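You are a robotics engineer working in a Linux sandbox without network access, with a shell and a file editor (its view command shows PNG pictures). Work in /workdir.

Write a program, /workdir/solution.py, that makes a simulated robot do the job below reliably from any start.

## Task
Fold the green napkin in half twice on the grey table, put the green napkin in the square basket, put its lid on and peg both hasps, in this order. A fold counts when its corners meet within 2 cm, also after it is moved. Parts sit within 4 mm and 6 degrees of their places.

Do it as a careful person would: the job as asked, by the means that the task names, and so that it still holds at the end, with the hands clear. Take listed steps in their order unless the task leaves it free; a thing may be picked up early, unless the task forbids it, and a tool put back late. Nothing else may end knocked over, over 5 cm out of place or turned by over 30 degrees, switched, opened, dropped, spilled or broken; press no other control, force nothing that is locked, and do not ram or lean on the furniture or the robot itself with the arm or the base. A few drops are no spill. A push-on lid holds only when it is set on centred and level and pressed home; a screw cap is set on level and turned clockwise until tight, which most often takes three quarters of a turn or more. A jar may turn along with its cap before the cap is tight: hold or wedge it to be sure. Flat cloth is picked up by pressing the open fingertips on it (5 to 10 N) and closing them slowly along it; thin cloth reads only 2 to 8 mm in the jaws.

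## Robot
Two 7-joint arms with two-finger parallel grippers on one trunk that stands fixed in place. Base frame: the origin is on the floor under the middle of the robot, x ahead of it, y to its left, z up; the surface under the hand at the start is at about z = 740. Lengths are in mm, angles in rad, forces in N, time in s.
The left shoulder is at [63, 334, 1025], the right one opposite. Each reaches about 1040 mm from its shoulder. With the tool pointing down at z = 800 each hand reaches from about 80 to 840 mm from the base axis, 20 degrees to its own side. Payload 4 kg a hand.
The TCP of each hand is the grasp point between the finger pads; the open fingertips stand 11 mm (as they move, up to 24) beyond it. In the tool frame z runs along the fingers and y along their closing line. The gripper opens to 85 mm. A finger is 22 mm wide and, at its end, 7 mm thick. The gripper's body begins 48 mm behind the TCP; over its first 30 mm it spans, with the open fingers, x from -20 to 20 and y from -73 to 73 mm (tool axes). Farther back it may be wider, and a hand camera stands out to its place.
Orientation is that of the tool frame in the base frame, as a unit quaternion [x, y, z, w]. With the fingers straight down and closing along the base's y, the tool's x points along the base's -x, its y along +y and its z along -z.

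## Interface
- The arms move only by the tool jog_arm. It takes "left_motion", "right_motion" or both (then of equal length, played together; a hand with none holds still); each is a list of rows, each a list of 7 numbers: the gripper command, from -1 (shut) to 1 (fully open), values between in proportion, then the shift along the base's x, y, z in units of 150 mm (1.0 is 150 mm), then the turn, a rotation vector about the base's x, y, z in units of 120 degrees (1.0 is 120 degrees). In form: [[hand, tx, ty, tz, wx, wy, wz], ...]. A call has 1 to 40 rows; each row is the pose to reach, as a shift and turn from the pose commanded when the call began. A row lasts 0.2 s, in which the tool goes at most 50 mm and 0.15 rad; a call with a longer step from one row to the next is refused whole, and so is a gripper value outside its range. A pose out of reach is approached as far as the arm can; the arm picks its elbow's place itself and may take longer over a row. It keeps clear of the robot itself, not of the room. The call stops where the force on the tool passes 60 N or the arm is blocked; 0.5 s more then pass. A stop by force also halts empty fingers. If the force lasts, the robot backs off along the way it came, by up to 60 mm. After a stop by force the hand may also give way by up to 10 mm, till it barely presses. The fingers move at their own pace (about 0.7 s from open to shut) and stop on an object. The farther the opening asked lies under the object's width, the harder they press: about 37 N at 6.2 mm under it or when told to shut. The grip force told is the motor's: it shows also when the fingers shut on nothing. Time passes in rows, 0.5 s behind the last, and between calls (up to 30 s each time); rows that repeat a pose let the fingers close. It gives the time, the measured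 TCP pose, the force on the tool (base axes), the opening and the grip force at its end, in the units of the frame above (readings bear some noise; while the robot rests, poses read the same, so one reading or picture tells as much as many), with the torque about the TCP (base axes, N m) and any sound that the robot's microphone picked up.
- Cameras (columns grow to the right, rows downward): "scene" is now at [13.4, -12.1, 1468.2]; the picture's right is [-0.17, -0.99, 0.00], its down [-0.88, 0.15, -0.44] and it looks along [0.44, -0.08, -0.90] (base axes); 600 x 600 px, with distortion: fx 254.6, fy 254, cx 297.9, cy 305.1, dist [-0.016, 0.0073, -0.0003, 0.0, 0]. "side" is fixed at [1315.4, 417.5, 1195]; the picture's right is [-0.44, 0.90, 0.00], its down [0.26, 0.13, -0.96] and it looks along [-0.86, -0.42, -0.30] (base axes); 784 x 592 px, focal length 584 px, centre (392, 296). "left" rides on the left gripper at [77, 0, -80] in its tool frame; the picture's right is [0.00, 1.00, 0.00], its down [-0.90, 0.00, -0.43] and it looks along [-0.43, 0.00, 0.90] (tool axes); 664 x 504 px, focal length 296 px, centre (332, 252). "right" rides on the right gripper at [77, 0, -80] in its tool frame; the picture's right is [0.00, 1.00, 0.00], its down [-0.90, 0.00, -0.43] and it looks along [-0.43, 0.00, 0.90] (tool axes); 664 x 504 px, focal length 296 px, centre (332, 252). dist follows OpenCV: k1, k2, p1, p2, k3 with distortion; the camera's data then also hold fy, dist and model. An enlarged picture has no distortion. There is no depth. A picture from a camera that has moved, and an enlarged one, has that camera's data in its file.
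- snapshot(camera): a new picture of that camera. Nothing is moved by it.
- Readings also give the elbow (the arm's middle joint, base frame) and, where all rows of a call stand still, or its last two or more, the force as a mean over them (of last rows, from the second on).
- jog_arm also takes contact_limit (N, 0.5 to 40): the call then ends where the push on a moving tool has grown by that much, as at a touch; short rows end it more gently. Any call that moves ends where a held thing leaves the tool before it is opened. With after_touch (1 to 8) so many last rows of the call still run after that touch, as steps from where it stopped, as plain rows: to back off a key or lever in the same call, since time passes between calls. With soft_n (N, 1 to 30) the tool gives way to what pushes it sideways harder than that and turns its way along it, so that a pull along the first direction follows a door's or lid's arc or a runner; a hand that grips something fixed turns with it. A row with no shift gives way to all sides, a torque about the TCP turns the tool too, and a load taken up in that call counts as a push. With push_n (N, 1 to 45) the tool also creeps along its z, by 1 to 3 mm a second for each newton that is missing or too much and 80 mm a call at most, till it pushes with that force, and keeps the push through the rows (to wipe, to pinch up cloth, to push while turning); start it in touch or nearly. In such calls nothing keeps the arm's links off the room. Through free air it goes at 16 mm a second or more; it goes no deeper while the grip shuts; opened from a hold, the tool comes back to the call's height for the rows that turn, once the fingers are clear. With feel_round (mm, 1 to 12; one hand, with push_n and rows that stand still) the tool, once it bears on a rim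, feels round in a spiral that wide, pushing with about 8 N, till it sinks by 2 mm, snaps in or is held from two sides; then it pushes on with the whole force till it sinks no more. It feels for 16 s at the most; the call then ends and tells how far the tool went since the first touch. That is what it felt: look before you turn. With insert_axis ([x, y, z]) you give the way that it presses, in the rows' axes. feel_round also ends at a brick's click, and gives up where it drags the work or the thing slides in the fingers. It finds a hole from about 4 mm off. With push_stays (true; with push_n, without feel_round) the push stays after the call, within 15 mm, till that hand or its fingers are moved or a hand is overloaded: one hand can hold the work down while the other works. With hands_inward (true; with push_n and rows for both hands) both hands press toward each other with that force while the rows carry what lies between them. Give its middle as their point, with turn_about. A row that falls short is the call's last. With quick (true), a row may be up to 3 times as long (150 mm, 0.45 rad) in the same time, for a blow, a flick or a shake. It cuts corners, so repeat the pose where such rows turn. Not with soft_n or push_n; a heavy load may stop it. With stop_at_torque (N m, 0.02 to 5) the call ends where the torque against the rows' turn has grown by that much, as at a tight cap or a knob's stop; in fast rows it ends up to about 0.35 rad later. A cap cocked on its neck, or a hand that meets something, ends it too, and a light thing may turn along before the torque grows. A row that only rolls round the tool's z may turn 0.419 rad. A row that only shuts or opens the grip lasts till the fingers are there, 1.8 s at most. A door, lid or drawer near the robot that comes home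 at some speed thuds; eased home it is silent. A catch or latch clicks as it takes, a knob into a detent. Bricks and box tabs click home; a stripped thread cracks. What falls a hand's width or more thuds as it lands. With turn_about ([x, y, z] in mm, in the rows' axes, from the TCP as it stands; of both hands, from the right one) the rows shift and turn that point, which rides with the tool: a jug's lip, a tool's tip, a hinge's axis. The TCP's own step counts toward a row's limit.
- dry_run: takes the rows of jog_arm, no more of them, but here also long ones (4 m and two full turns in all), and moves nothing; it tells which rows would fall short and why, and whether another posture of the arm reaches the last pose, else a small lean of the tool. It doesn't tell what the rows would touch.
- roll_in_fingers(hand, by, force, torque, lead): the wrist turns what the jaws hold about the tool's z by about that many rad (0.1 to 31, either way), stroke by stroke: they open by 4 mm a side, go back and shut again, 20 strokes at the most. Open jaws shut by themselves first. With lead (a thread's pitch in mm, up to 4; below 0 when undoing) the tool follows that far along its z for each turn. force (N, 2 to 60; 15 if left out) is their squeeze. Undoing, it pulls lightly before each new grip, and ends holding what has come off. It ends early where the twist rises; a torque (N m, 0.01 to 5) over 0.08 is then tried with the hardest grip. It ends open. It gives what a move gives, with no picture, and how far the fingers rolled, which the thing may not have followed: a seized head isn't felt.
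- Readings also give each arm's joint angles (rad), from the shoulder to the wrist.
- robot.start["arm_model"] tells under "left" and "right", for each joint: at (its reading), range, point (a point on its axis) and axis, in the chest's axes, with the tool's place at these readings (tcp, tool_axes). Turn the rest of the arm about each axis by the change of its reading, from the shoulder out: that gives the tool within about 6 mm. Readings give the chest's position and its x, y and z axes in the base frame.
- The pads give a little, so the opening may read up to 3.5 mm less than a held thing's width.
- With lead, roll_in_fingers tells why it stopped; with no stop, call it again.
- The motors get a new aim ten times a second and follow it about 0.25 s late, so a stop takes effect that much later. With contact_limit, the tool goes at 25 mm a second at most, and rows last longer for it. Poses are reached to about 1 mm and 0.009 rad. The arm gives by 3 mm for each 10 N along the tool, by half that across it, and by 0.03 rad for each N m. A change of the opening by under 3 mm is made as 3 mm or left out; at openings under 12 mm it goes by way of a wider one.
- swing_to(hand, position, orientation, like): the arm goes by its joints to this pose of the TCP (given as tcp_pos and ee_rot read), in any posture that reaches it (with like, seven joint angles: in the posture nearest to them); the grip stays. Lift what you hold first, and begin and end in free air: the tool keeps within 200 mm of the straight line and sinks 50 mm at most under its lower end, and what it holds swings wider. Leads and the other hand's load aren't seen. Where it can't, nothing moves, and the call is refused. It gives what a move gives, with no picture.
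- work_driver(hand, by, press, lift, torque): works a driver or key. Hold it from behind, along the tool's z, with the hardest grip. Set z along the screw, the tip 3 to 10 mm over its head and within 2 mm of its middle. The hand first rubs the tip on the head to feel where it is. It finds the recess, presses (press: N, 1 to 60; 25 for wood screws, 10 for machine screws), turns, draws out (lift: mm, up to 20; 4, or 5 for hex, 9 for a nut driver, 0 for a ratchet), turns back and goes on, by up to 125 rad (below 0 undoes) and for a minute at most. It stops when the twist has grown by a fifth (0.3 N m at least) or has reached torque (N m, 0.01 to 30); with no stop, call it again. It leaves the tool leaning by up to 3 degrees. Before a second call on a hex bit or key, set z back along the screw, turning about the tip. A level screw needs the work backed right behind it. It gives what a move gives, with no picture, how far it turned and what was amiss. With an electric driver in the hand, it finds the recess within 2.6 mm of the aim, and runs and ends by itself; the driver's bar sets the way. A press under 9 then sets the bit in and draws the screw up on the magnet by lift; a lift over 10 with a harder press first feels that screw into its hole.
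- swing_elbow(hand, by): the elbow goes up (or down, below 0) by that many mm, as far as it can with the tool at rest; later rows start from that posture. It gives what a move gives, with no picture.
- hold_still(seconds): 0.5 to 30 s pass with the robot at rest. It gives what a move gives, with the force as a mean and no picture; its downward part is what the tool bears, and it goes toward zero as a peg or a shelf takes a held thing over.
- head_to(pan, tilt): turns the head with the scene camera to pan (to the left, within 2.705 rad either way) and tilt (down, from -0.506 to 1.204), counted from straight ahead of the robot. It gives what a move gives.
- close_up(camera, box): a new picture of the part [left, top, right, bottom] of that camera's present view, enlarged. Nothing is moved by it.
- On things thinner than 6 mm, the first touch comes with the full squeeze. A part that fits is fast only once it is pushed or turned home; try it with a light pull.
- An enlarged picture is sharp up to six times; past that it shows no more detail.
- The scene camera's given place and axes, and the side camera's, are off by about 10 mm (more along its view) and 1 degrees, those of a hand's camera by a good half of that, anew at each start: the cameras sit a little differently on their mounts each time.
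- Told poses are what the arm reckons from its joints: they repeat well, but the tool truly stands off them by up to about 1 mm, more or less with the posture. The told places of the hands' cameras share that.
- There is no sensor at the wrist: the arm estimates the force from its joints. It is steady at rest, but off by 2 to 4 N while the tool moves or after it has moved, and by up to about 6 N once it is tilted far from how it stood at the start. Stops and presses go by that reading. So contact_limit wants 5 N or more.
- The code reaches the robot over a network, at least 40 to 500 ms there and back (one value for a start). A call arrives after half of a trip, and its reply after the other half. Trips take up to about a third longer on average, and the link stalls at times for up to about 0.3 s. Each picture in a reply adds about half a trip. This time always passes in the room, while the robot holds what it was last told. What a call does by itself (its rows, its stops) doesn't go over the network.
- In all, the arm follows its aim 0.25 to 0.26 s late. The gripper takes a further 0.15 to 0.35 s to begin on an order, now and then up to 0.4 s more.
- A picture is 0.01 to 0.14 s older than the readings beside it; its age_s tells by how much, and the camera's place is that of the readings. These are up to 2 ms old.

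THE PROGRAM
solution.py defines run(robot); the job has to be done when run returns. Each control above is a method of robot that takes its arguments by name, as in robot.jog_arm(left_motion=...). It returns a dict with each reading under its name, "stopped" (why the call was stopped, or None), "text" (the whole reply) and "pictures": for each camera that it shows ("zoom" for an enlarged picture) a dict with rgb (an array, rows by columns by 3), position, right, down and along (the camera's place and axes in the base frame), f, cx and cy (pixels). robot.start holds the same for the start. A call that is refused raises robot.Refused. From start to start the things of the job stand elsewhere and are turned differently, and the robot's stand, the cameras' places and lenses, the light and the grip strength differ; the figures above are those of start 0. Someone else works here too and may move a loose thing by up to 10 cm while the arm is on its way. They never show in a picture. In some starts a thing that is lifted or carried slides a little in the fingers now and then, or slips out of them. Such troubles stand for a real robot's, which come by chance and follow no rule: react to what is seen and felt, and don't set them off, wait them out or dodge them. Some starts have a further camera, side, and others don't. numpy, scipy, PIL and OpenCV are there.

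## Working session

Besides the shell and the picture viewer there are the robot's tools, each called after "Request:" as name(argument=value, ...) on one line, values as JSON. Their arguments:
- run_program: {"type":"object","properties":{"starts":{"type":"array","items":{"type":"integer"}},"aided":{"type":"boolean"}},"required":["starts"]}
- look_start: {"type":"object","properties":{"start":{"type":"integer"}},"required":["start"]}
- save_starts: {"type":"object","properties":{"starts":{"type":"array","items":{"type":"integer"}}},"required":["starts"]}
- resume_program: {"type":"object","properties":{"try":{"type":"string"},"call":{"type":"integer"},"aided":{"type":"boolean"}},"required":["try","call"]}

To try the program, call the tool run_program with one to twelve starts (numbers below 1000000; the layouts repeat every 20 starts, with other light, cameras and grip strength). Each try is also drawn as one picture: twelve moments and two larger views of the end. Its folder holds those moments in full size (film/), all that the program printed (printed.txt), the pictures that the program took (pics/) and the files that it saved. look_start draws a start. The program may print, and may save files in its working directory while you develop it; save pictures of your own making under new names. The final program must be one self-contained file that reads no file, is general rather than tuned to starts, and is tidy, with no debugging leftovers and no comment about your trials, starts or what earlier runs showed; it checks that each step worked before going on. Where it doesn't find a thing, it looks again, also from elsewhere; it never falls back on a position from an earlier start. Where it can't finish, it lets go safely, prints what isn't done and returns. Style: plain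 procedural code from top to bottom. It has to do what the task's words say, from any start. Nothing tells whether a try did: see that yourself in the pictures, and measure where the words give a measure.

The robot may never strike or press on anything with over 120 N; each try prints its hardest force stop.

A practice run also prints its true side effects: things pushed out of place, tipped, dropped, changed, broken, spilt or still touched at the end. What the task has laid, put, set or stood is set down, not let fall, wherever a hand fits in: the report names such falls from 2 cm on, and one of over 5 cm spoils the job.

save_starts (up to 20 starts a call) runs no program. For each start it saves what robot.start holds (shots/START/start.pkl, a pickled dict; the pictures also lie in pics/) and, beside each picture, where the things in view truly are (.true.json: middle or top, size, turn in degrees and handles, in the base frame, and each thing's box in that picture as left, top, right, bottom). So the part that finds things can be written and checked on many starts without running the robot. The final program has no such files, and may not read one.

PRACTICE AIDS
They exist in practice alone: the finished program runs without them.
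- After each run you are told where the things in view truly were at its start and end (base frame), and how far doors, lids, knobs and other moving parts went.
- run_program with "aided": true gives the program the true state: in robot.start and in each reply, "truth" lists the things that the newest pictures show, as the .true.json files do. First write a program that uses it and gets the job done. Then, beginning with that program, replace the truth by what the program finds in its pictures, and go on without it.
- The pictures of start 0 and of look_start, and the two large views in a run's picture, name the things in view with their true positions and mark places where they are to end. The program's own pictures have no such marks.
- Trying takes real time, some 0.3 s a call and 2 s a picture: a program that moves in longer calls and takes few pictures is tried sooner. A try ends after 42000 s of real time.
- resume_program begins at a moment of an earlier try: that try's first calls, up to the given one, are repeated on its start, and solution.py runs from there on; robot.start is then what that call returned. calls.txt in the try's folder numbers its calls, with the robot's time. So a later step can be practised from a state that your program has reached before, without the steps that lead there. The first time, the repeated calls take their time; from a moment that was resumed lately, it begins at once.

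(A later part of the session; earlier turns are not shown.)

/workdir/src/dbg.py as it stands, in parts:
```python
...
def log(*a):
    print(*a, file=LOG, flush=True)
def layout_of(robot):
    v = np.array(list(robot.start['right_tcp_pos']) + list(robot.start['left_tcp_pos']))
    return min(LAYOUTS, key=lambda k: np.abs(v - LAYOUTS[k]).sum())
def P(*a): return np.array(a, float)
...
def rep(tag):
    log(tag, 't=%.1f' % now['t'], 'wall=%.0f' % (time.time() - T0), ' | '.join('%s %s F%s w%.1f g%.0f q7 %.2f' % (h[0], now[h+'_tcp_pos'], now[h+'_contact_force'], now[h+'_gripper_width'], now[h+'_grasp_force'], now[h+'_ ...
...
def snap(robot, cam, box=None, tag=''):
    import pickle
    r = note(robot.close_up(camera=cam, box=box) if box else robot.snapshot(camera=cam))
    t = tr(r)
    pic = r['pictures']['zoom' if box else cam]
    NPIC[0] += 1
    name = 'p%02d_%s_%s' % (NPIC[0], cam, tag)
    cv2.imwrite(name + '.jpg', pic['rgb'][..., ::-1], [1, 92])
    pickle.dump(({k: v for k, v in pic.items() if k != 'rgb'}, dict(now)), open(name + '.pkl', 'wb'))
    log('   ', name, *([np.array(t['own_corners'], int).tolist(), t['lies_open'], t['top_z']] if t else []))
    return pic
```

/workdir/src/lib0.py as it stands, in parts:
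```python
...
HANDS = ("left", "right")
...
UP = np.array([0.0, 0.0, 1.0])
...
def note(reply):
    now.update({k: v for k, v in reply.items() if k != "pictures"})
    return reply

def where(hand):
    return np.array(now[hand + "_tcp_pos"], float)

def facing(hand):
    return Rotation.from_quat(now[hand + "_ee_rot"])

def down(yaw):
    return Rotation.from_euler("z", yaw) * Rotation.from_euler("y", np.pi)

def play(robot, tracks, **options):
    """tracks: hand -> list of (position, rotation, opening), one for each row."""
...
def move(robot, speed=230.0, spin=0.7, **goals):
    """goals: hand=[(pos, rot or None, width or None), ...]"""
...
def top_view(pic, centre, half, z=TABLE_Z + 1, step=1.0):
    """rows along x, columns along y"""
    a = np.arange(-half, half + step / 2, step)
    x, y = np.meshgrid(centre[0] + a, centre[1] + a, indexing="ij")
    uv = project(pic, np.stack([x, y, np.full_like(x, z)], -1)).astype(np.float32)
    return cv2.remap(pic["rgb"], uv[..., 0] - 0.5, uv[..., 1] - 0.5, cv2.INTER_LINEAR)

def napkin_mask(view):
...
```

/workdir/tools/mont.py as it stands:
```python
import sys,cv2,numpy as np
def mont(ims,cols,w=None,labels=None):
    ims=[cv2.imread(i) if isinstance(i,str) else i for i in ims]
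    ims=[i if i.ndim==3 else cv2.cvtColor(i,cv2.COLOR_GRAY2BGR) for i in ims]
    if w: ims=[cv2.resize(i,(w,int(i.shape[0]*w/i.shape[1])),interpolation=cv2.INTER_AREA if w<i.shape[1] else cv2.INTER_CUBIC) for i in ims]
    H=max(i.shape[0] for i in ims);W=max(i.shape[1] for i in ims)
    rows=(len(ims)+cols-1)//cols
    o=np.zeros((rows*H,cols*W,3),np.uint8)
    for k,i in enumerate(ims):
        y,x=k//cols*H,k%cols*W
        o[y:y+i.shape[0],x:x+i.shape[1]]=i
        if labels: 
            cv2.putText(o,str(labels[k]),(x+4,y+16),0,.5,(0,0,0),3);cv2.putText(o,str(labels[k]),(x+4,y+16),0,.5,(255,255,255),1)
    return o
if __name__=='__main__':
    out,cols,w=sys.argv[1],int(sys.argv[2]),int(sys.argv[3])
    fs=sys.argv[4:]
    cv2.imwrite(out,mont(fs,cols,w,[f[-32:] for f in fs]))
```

```bash
cd /workdir; python3 tools/mont.py v/a.png 6 330 $(for s in 8 6 2 1 5 7; do ls runs/004_start$s/p*_top.jpg | head -2;  ls runs/004_start$s/p*_top.jpg | tail -1; ls runs/004_start$s/p*_taut.jpg | head -1;  ls runs/004_start$s/p*_laid.jpg | head -1; ls runs/004_start$s/p*_end.jpg; done)
```

```text
(no output)
```

View /workdir/v/a.png

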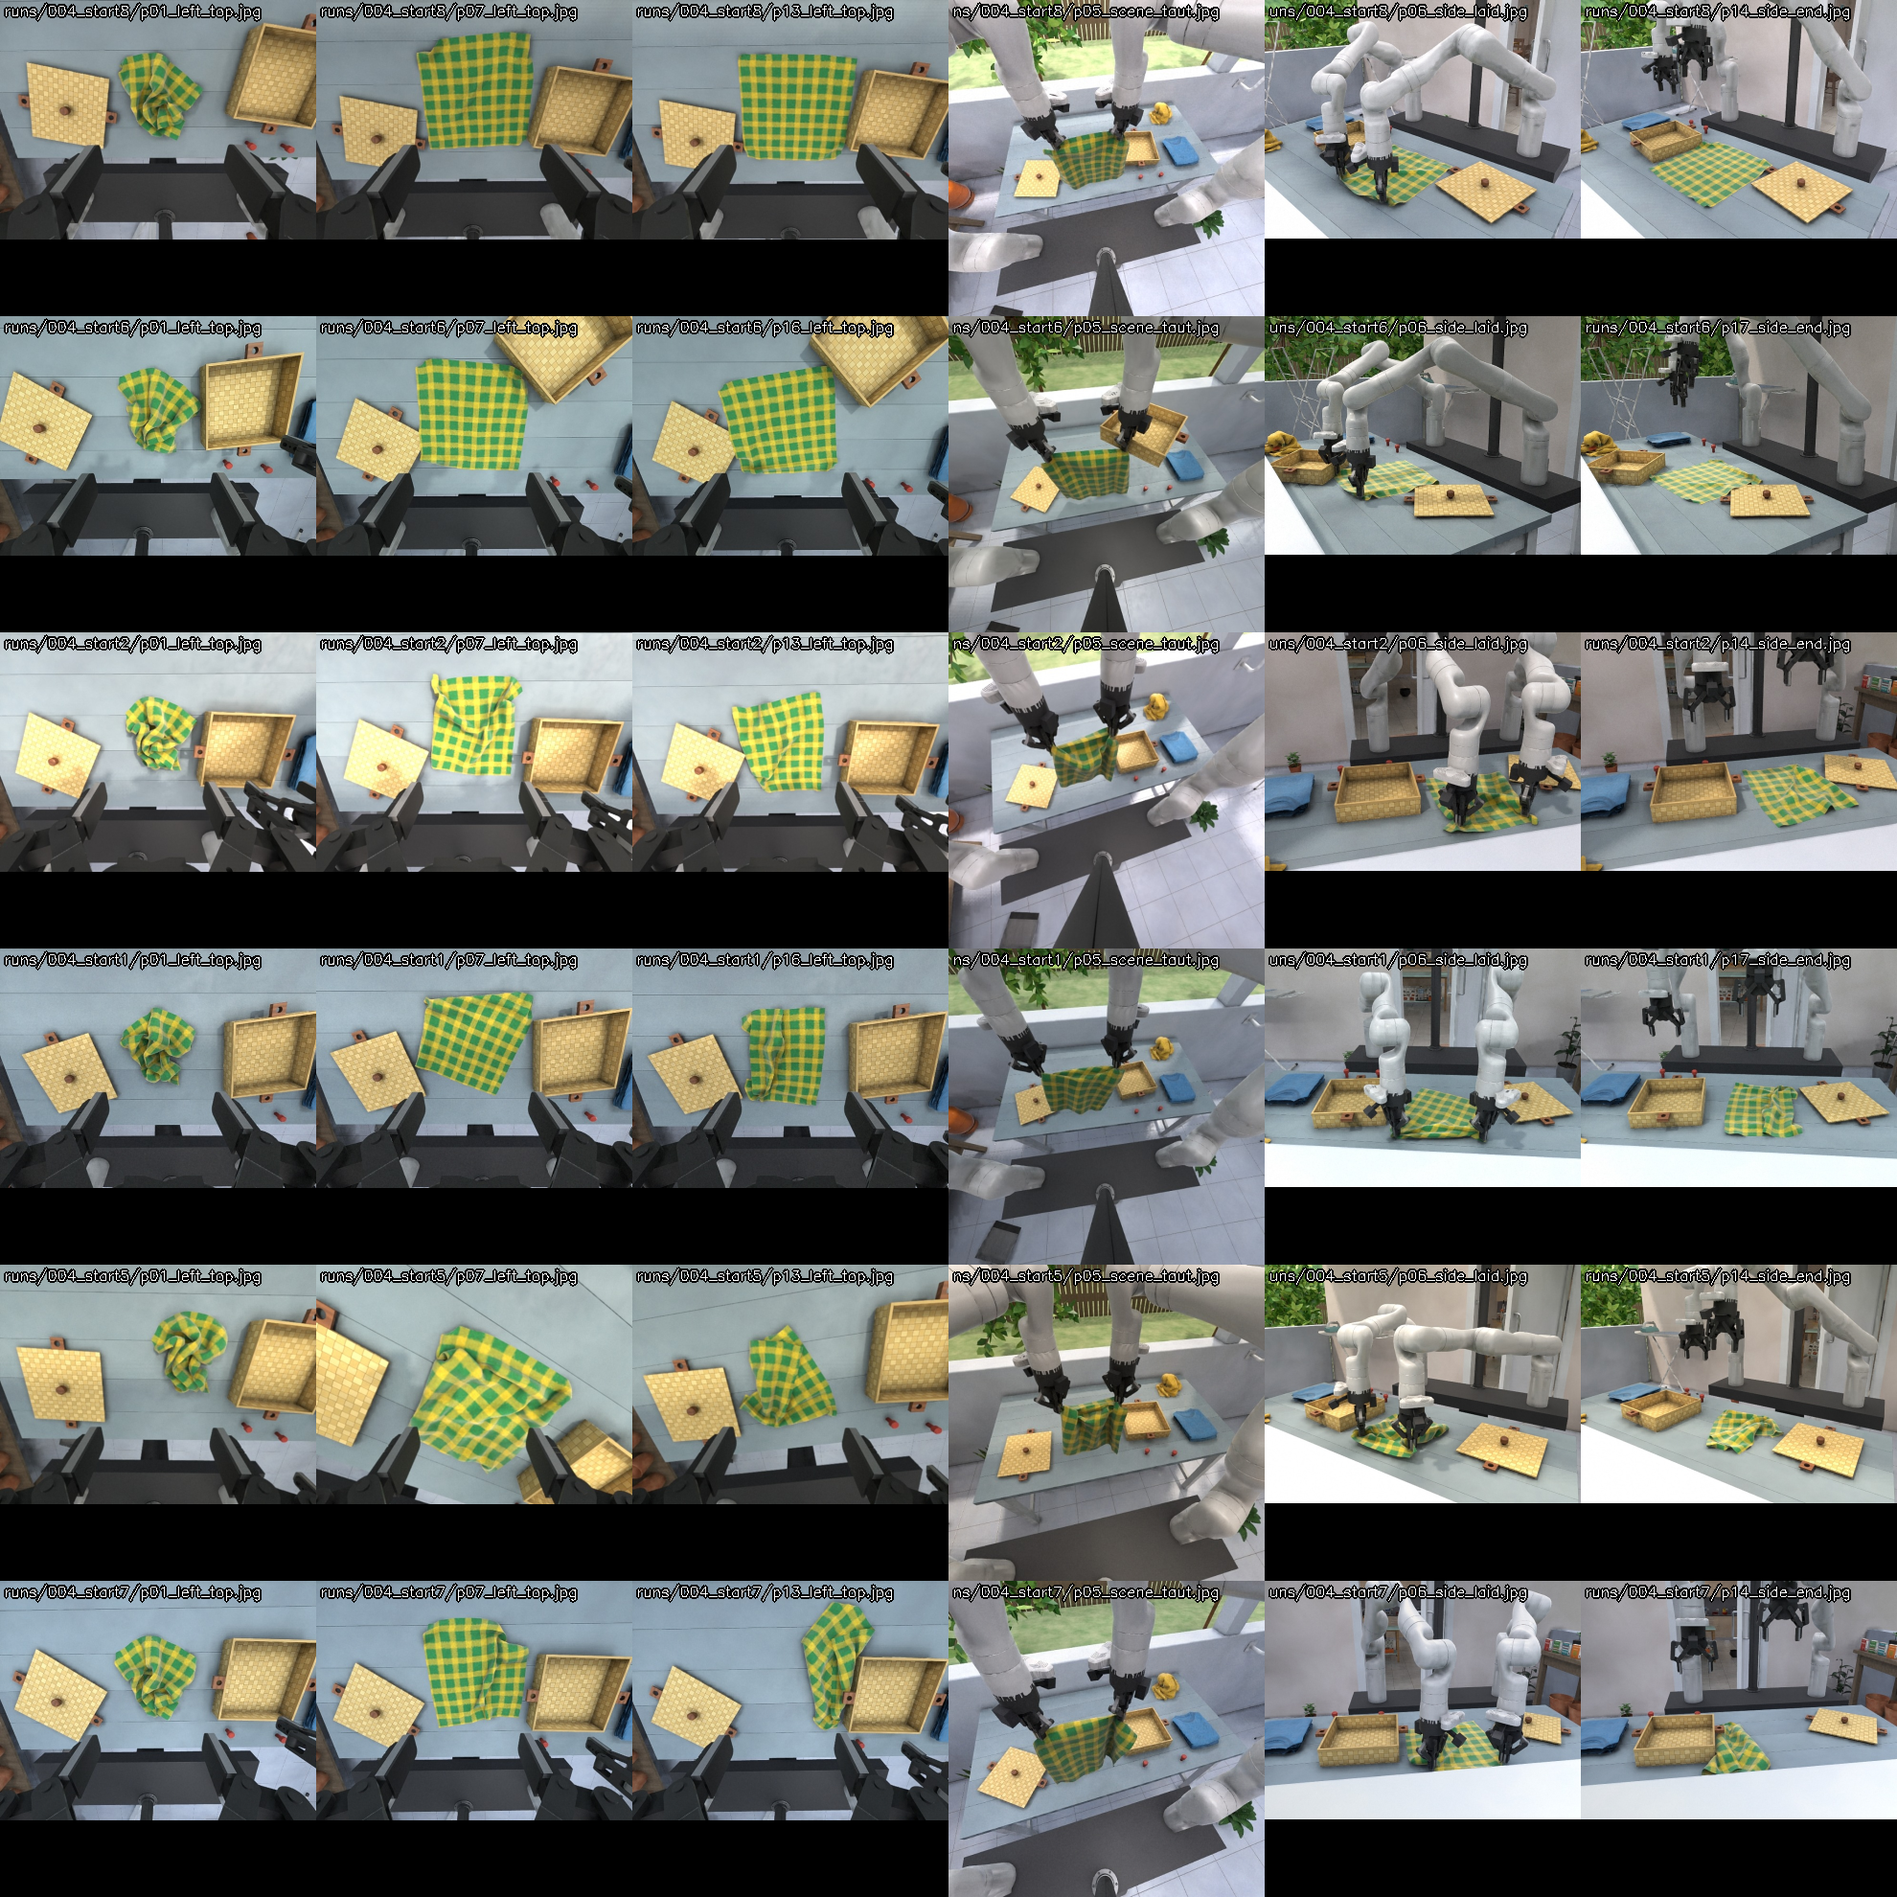

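```bash
cd /workdir; cat > tools/ld.py <<'E'
import pickle,cv2,numpy as np,glob,sys
sys.path.insert(0,'/workdir/tools')
from mont import mont
def load(f):
    f=glob.glob(f)[0] if '*' in f else f
    f=f.rsplit('.',1)[0]
    pic,now=pickle.load(open(f+'.pkl','rb'))
    pic['rgb']=cv2.imread(f+'.jpg')[...,::-1].copy()
    return pic,now
def tr(now,name='green napkin'):
    for t in now.get('truth',[]):
        if t['name']==name: return t
E
python3 - <<'E'
import sys; sys.path[:0]=['tools','src']
from ld import *; from lib0 import *
ims=[]
for f in ['runs/004_start8/p13*.jpg','runs/004_start6/p16*.jpg','runs/004_start6/p07*.jpg','runs/004_start8/p07*.jpg','runs/004_start1/p07*.jpg','runs/004_start3/p07*.jpg']:
    pic,now=load(f); t=tr(now); c=np.array(t['centre'])
    v=top_view(pic,c,240,step=0.75)[...,::-1].copy()
    oc=np.array(t['own_corners']); print(np.linalg.norm(oc-np.roll(oc,1,0),axis=1),t['lies_open'])
    for i,o in enumerate(oc):
        p=((o[:2]-c[:2]+240)/0.75)[::-1].astype(int); cv2.circle(v,tuple(p),4,(0,0,255),1); cv2.putText(v,str(i),tuple(p+5),0,.6,(0,0,255),2)
    ims.append(v)
cv2.imwrite('v/a.png',mont(ims,3))
fs=['runs/004_start%d/p%s*.jpg'%a for a in [(8,'08'),(8,'09'),(6,'08'),(6,'09'),(6,'11'),(6,'12'),(7,'08'),(7,'09'),(1,'08'),(1,'09'),(3,'08'),(3,'09')]]
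cv2.imwrite('v/b.png',mont([load(f)[0]['rgb'][100:440,130:530,::-1] for f in fs],4,labels=[f[9:] for f in fs]))
E
```

```text
[334.51756307 319.10029771 316.63543706 336.27518493] 0.95
[271.44796923 335.00149253 331.97891499 319.84683835] 0.92
[279.40651388 345.17531777 324.74605463 289.62389404] 0.93
[317.76248992 320.03124847 317.30899767 284.28858577] 0.91
[125.67418191 257.66062951 340.80052817 293.07336965] 0.72
[342.21046156 216.00462958 306.7523431  271.42770677] 0.74
```

View /workdir/v/a.png

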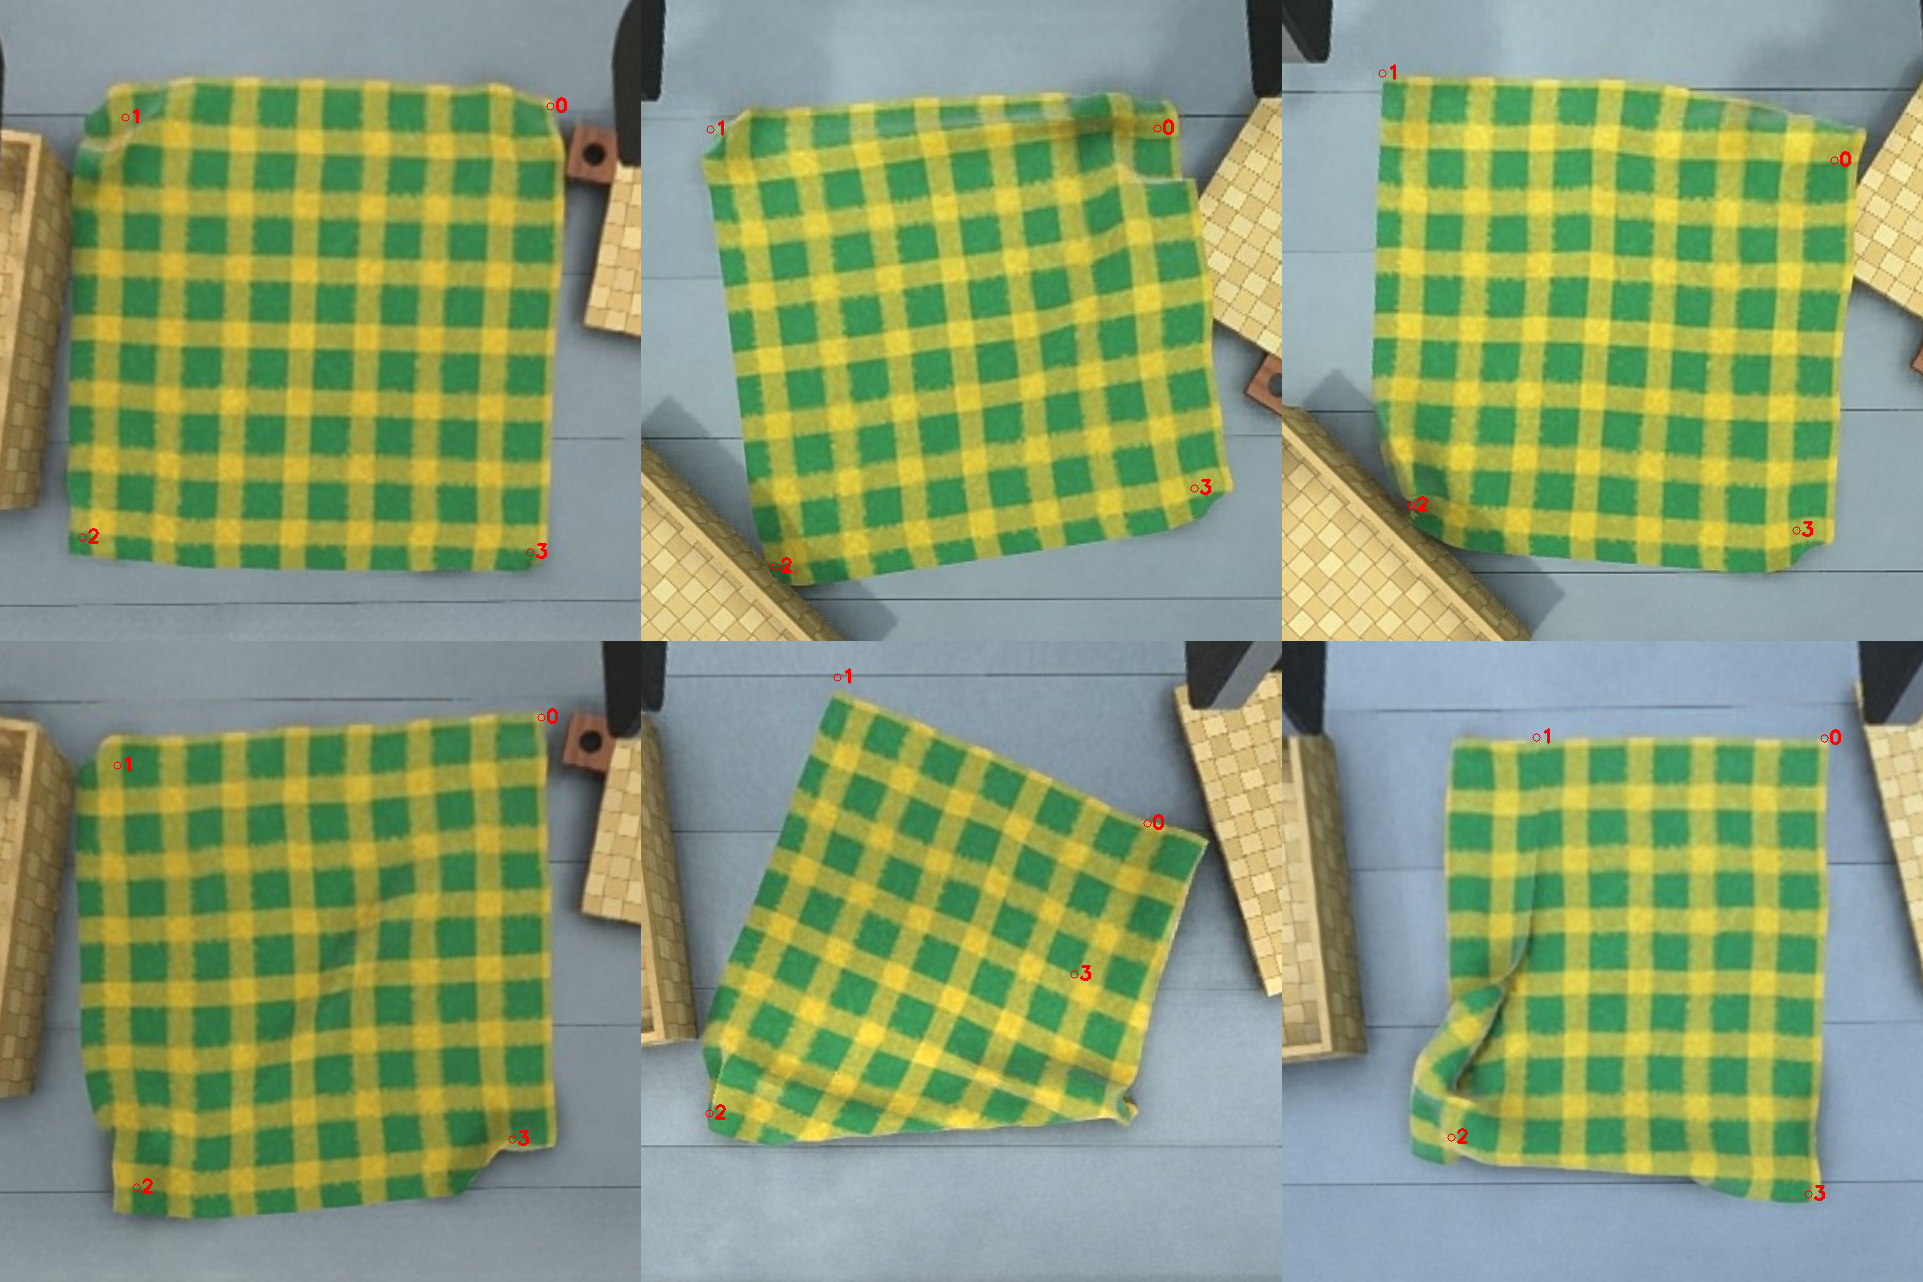

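View /workdir/v/b.png

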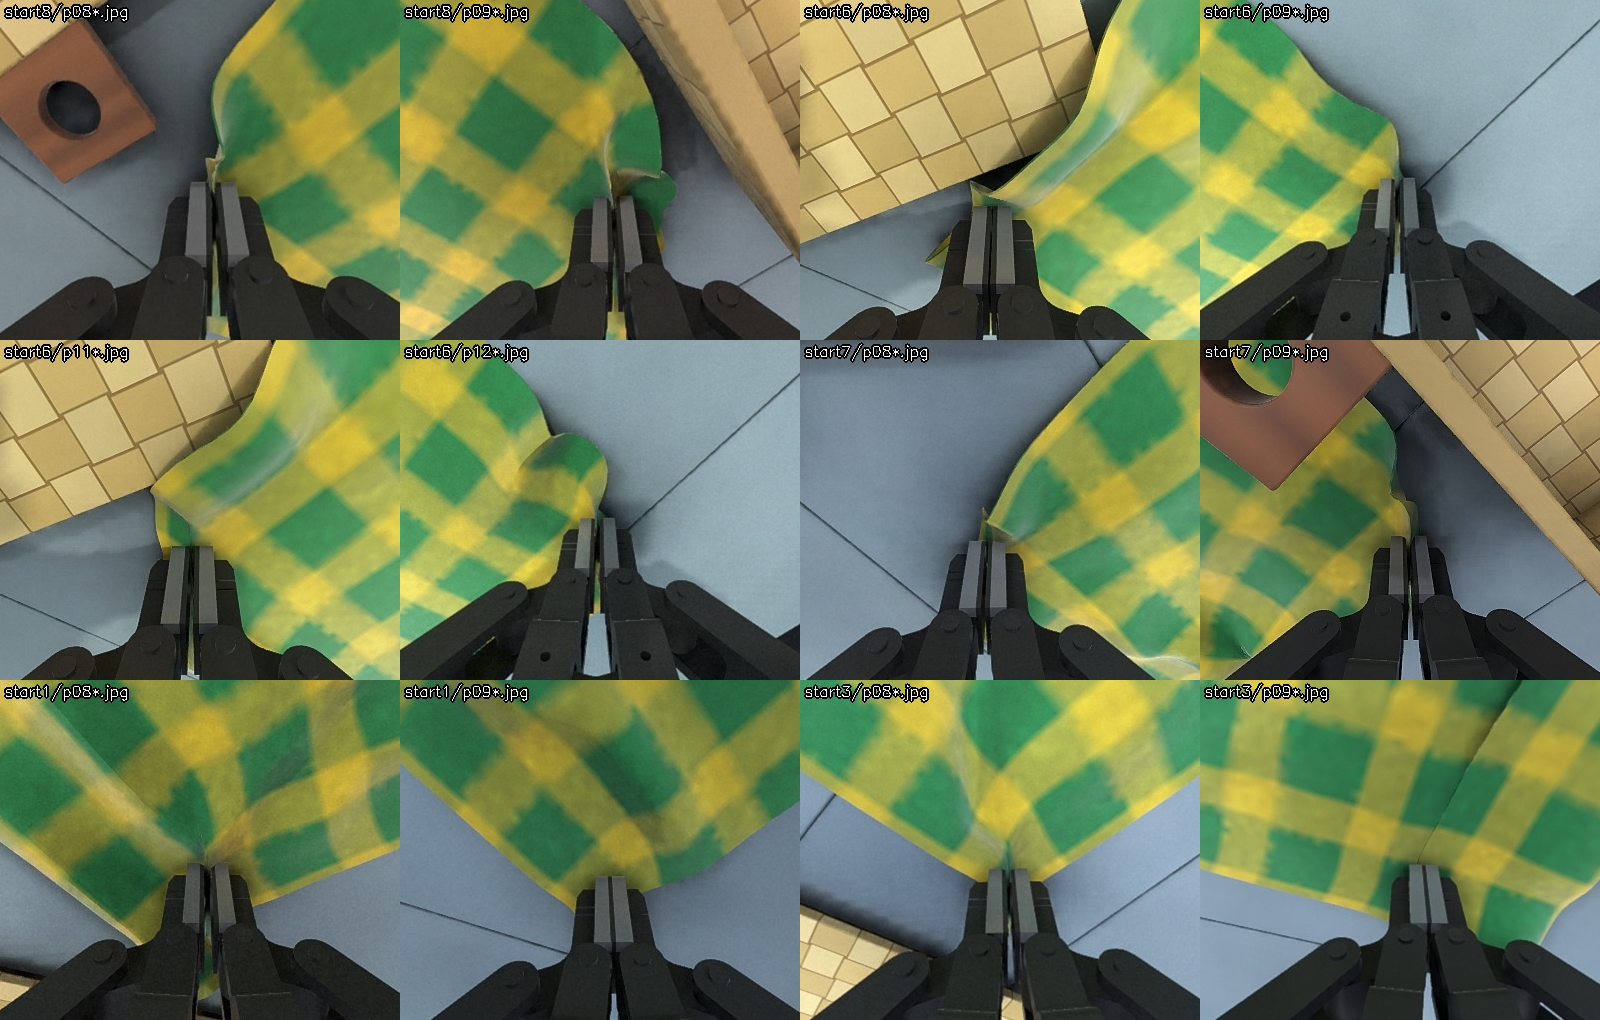

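```bash
cd /workdir; cat > src/exp3.py <<'E'
def tilt(a): return Rotation.from_euler('y', -a)
def ext(w): return 24.3 - (57.15 - np.sqrt(57.15**2 - (w / 2 - 5)**2))
def at(tip, rot): return np.asarray(tip, float) - 24.3 * rot.apply(UP)
def tip_of(h): return where(h) + 24.3 * facing(h).apply(UP)
def pinch(robot, spots, w, force):
    move(robot, **{h: [(P(*p, 860), down(y), w), (P(*p, 741 + ext(w) + 2),)] for h, (p, y) in spots.items()})
    play(robot, {h: [(where(h), facing(h), x) for x in [w, w, w, 0]] for h in spots}, push_n=force); rep('PINCH w%d f%d' % (w, force))
def near_yaw(y, to=np.pi):
    return to + (y - to + np.pi / 2) % np.pi - np.pi / 2
def survey(robot, c):
    move(robot, left=[(P(c[0] + 10, c[1], 1130), tilt(0.2) * down(np.pi), 85)], right=[(P(420, -250, 950), down(np.pi * 0.75), 85)])
    pic = snap(robot, 'left', tag='top')
    return napkin_mask(top_view(pic, c, 300)) - 300 + c[:2]
SG = {'left': 1, 'right': -1}
def run(robot):
    note(robot.start)
    k = layout_of(robot)
    v = [0, 1, 3, 4, 6, 8, 9, 10, 11, 13, 15, 7].index(k)
    kind = 'DX'[v % 2]; inset = [-2, 8, 16][v // 2 % 3]; phi = [0, 0.65][v // 6]
    log('layout', k, kind, inset, phi)
    c = np.array(tr()['centre']); lid = tr(name='plaited lid'); bas = tr(name='plaited basket')['centre']
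    tab = tr(name='grey table')['top']
    ym = bas[1] + 152 + 50 + 180
    xn = tab[0] - 345 + 30
    for h, sg in SG.items():
        note(robot.swing_to(hand=h, position=[450, sg*300, 1000], orientation=down(np.pi).as_quat().tolist(), like=[0, 0.4*1, 0, 1.5, 0, 1.25, 0]))
    lp = np.array(lid['centre']); turn = (np.radians(90 - lid['yaw']) + np.pi / 2) % np.pi - np.pi / 2
    move(robot, left=[(P(*lp[:2], 880), down(np.pi - turn / 2), 60), (P(*lp[:2], 781),)])
    snap(robot, 'left', tag='knob')
    move(robot, left=[(where('left'), None, 0)]); rep('knob')
    move(robot, left=[(P(*lp[:2], 810),), (P(tab[0] + 100, tab[1] + 560, 810), down(np.pi + turn / 2)), (P(tab[0] + 100, tab[1] + 560, 782),)]); rep('lid down')
    move(robot, left=[(where('left'), None, 60), (where('left') + 100 * UP,)])
    for it in range(5):
        out = survey(robot, c)
        oc = np.array(tr()['own_corners']); c = np.array(tr()['centre'])
        ids = {'left': 3, 'right': 2} if it % 2 == 0 else {'left': 0, 'right': 1}
        if it:
            ids = {h: int(np.argmax(oc[:, 0] + SG[h] * oc[:, 1])) for h in HANDS}
        spots = {}; W = 45 if it else 55
        for h in HANDS:
            p = oc[ids[h], :2]
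            d = p - c[:2]; d /= np.linalg.norm(d)
            if it: d = P(1, SG[h]) / 2 ** .5
            near = out[np.linalg.norm(out - p, axis=1) < 70]
            tip = near[np.argmax(near @ d)] if len(near) else p
            clean = it and np.linalg.norm(tip - p) < 16
            if clean: tip = p
            log(h, 'corner', ids[h], 'tip', tip, 'true', oc[ids[h]], 'CLEAN' if clean else 'tucked')
            if it == 0:
                spots[h] = (tip - d * 35, near_yaw(np.arctan2(d[1], d[0]) + (np.pi / 2 if h == 'left' else 0)))
            elif kind == 'D':
                spots[h] = (tip - d * (W / 2 + inset + 6), np.pi - SG[h] * np.pi / 4)
            else:
                spots[h] = (tip - P(W / 2 + inset, SG[h] * 15), np.pi - SG[h] * np.pi / 2)
        pinch(robot, spots, W, 8)
        move(robot, **{h: [(where(h) + P(-30, 0, 70),)] for h in HANDS}); rep('lifted')
        for h in HANDS: snap(robot, h, tag='pinched')
        if min(now[h + '_gripper_width'] for h in HANDS) < 0.5:
            move(robot, **{h: [(where(h) + P(30, 0, -50),), (where(h) + P(30, 0, -50), None, 50), (where(h) + 30 * UP, None, 50)] for h in HANDS})
            continue
        sep = np.linalg.norm(where('left') - where('right')) - 5
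        x0 = xn + 410
        yaw = {h: spots[h][1] for h in HANDS}
        end = {h: down(yaw[h] - (SG[h] * np.pi / 2 if kind == 'D' and it else 0)) for h in HANDS}
        mid = {h: tilt(0.6) * down(yaw[h] - (SG[h] * np.pi / 4 if kind == 'D' and it else 0)) for h in HANDS}
        move(robot, **{h: [(at(P(x0, ym + SG[h] * sep / 2, 1110), mid[h]), mid[h])] for h in HANDS}); rep('up')
        move(robot, **{h: [(where(h) + P(0, SG[h] * (190 - sep / 2), 0),)] for h in HANDS}, contact_limit=5); rep('stretch')
        snap(robot, 'scene', tag='taut')
        sep = np.linalg.norm(tip_of('left') - tip_of('right')) - 6
        goals = {}
        for h in HANDS:
            r1 = tilt(phi) * end[h]
            goals[h] = [(at(P(x0, ym + SG[h] * sep / 2, 1060), mid[h]), mid[h]), (at(P(xn + 110, ym + SG[h] * sep / 2, 815), r1), r1), (at(P(xn + 35, ym + SG[h] * sep / 2, 758), r1), r1)]
        move(robot, speed=200, **goals); rep('laid')
        log('TIPS', {ids[h]: tip_of(h).round(0).tolist() for h in HANDS})
        snap(robot, 'left', tag='laid')
        move(robot, **{h: [(where(h), None, 35), (where(h) + P(-40, 0, 60),)] for h in HANDS}); rep('released')
        c = P(xn + 180, ym, 740)
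    survey(robot, c)
    rep('end')
E
cat src/lib0.py src/dbg.py src/exp3.py > solution.py
```

```text
(no output)
```

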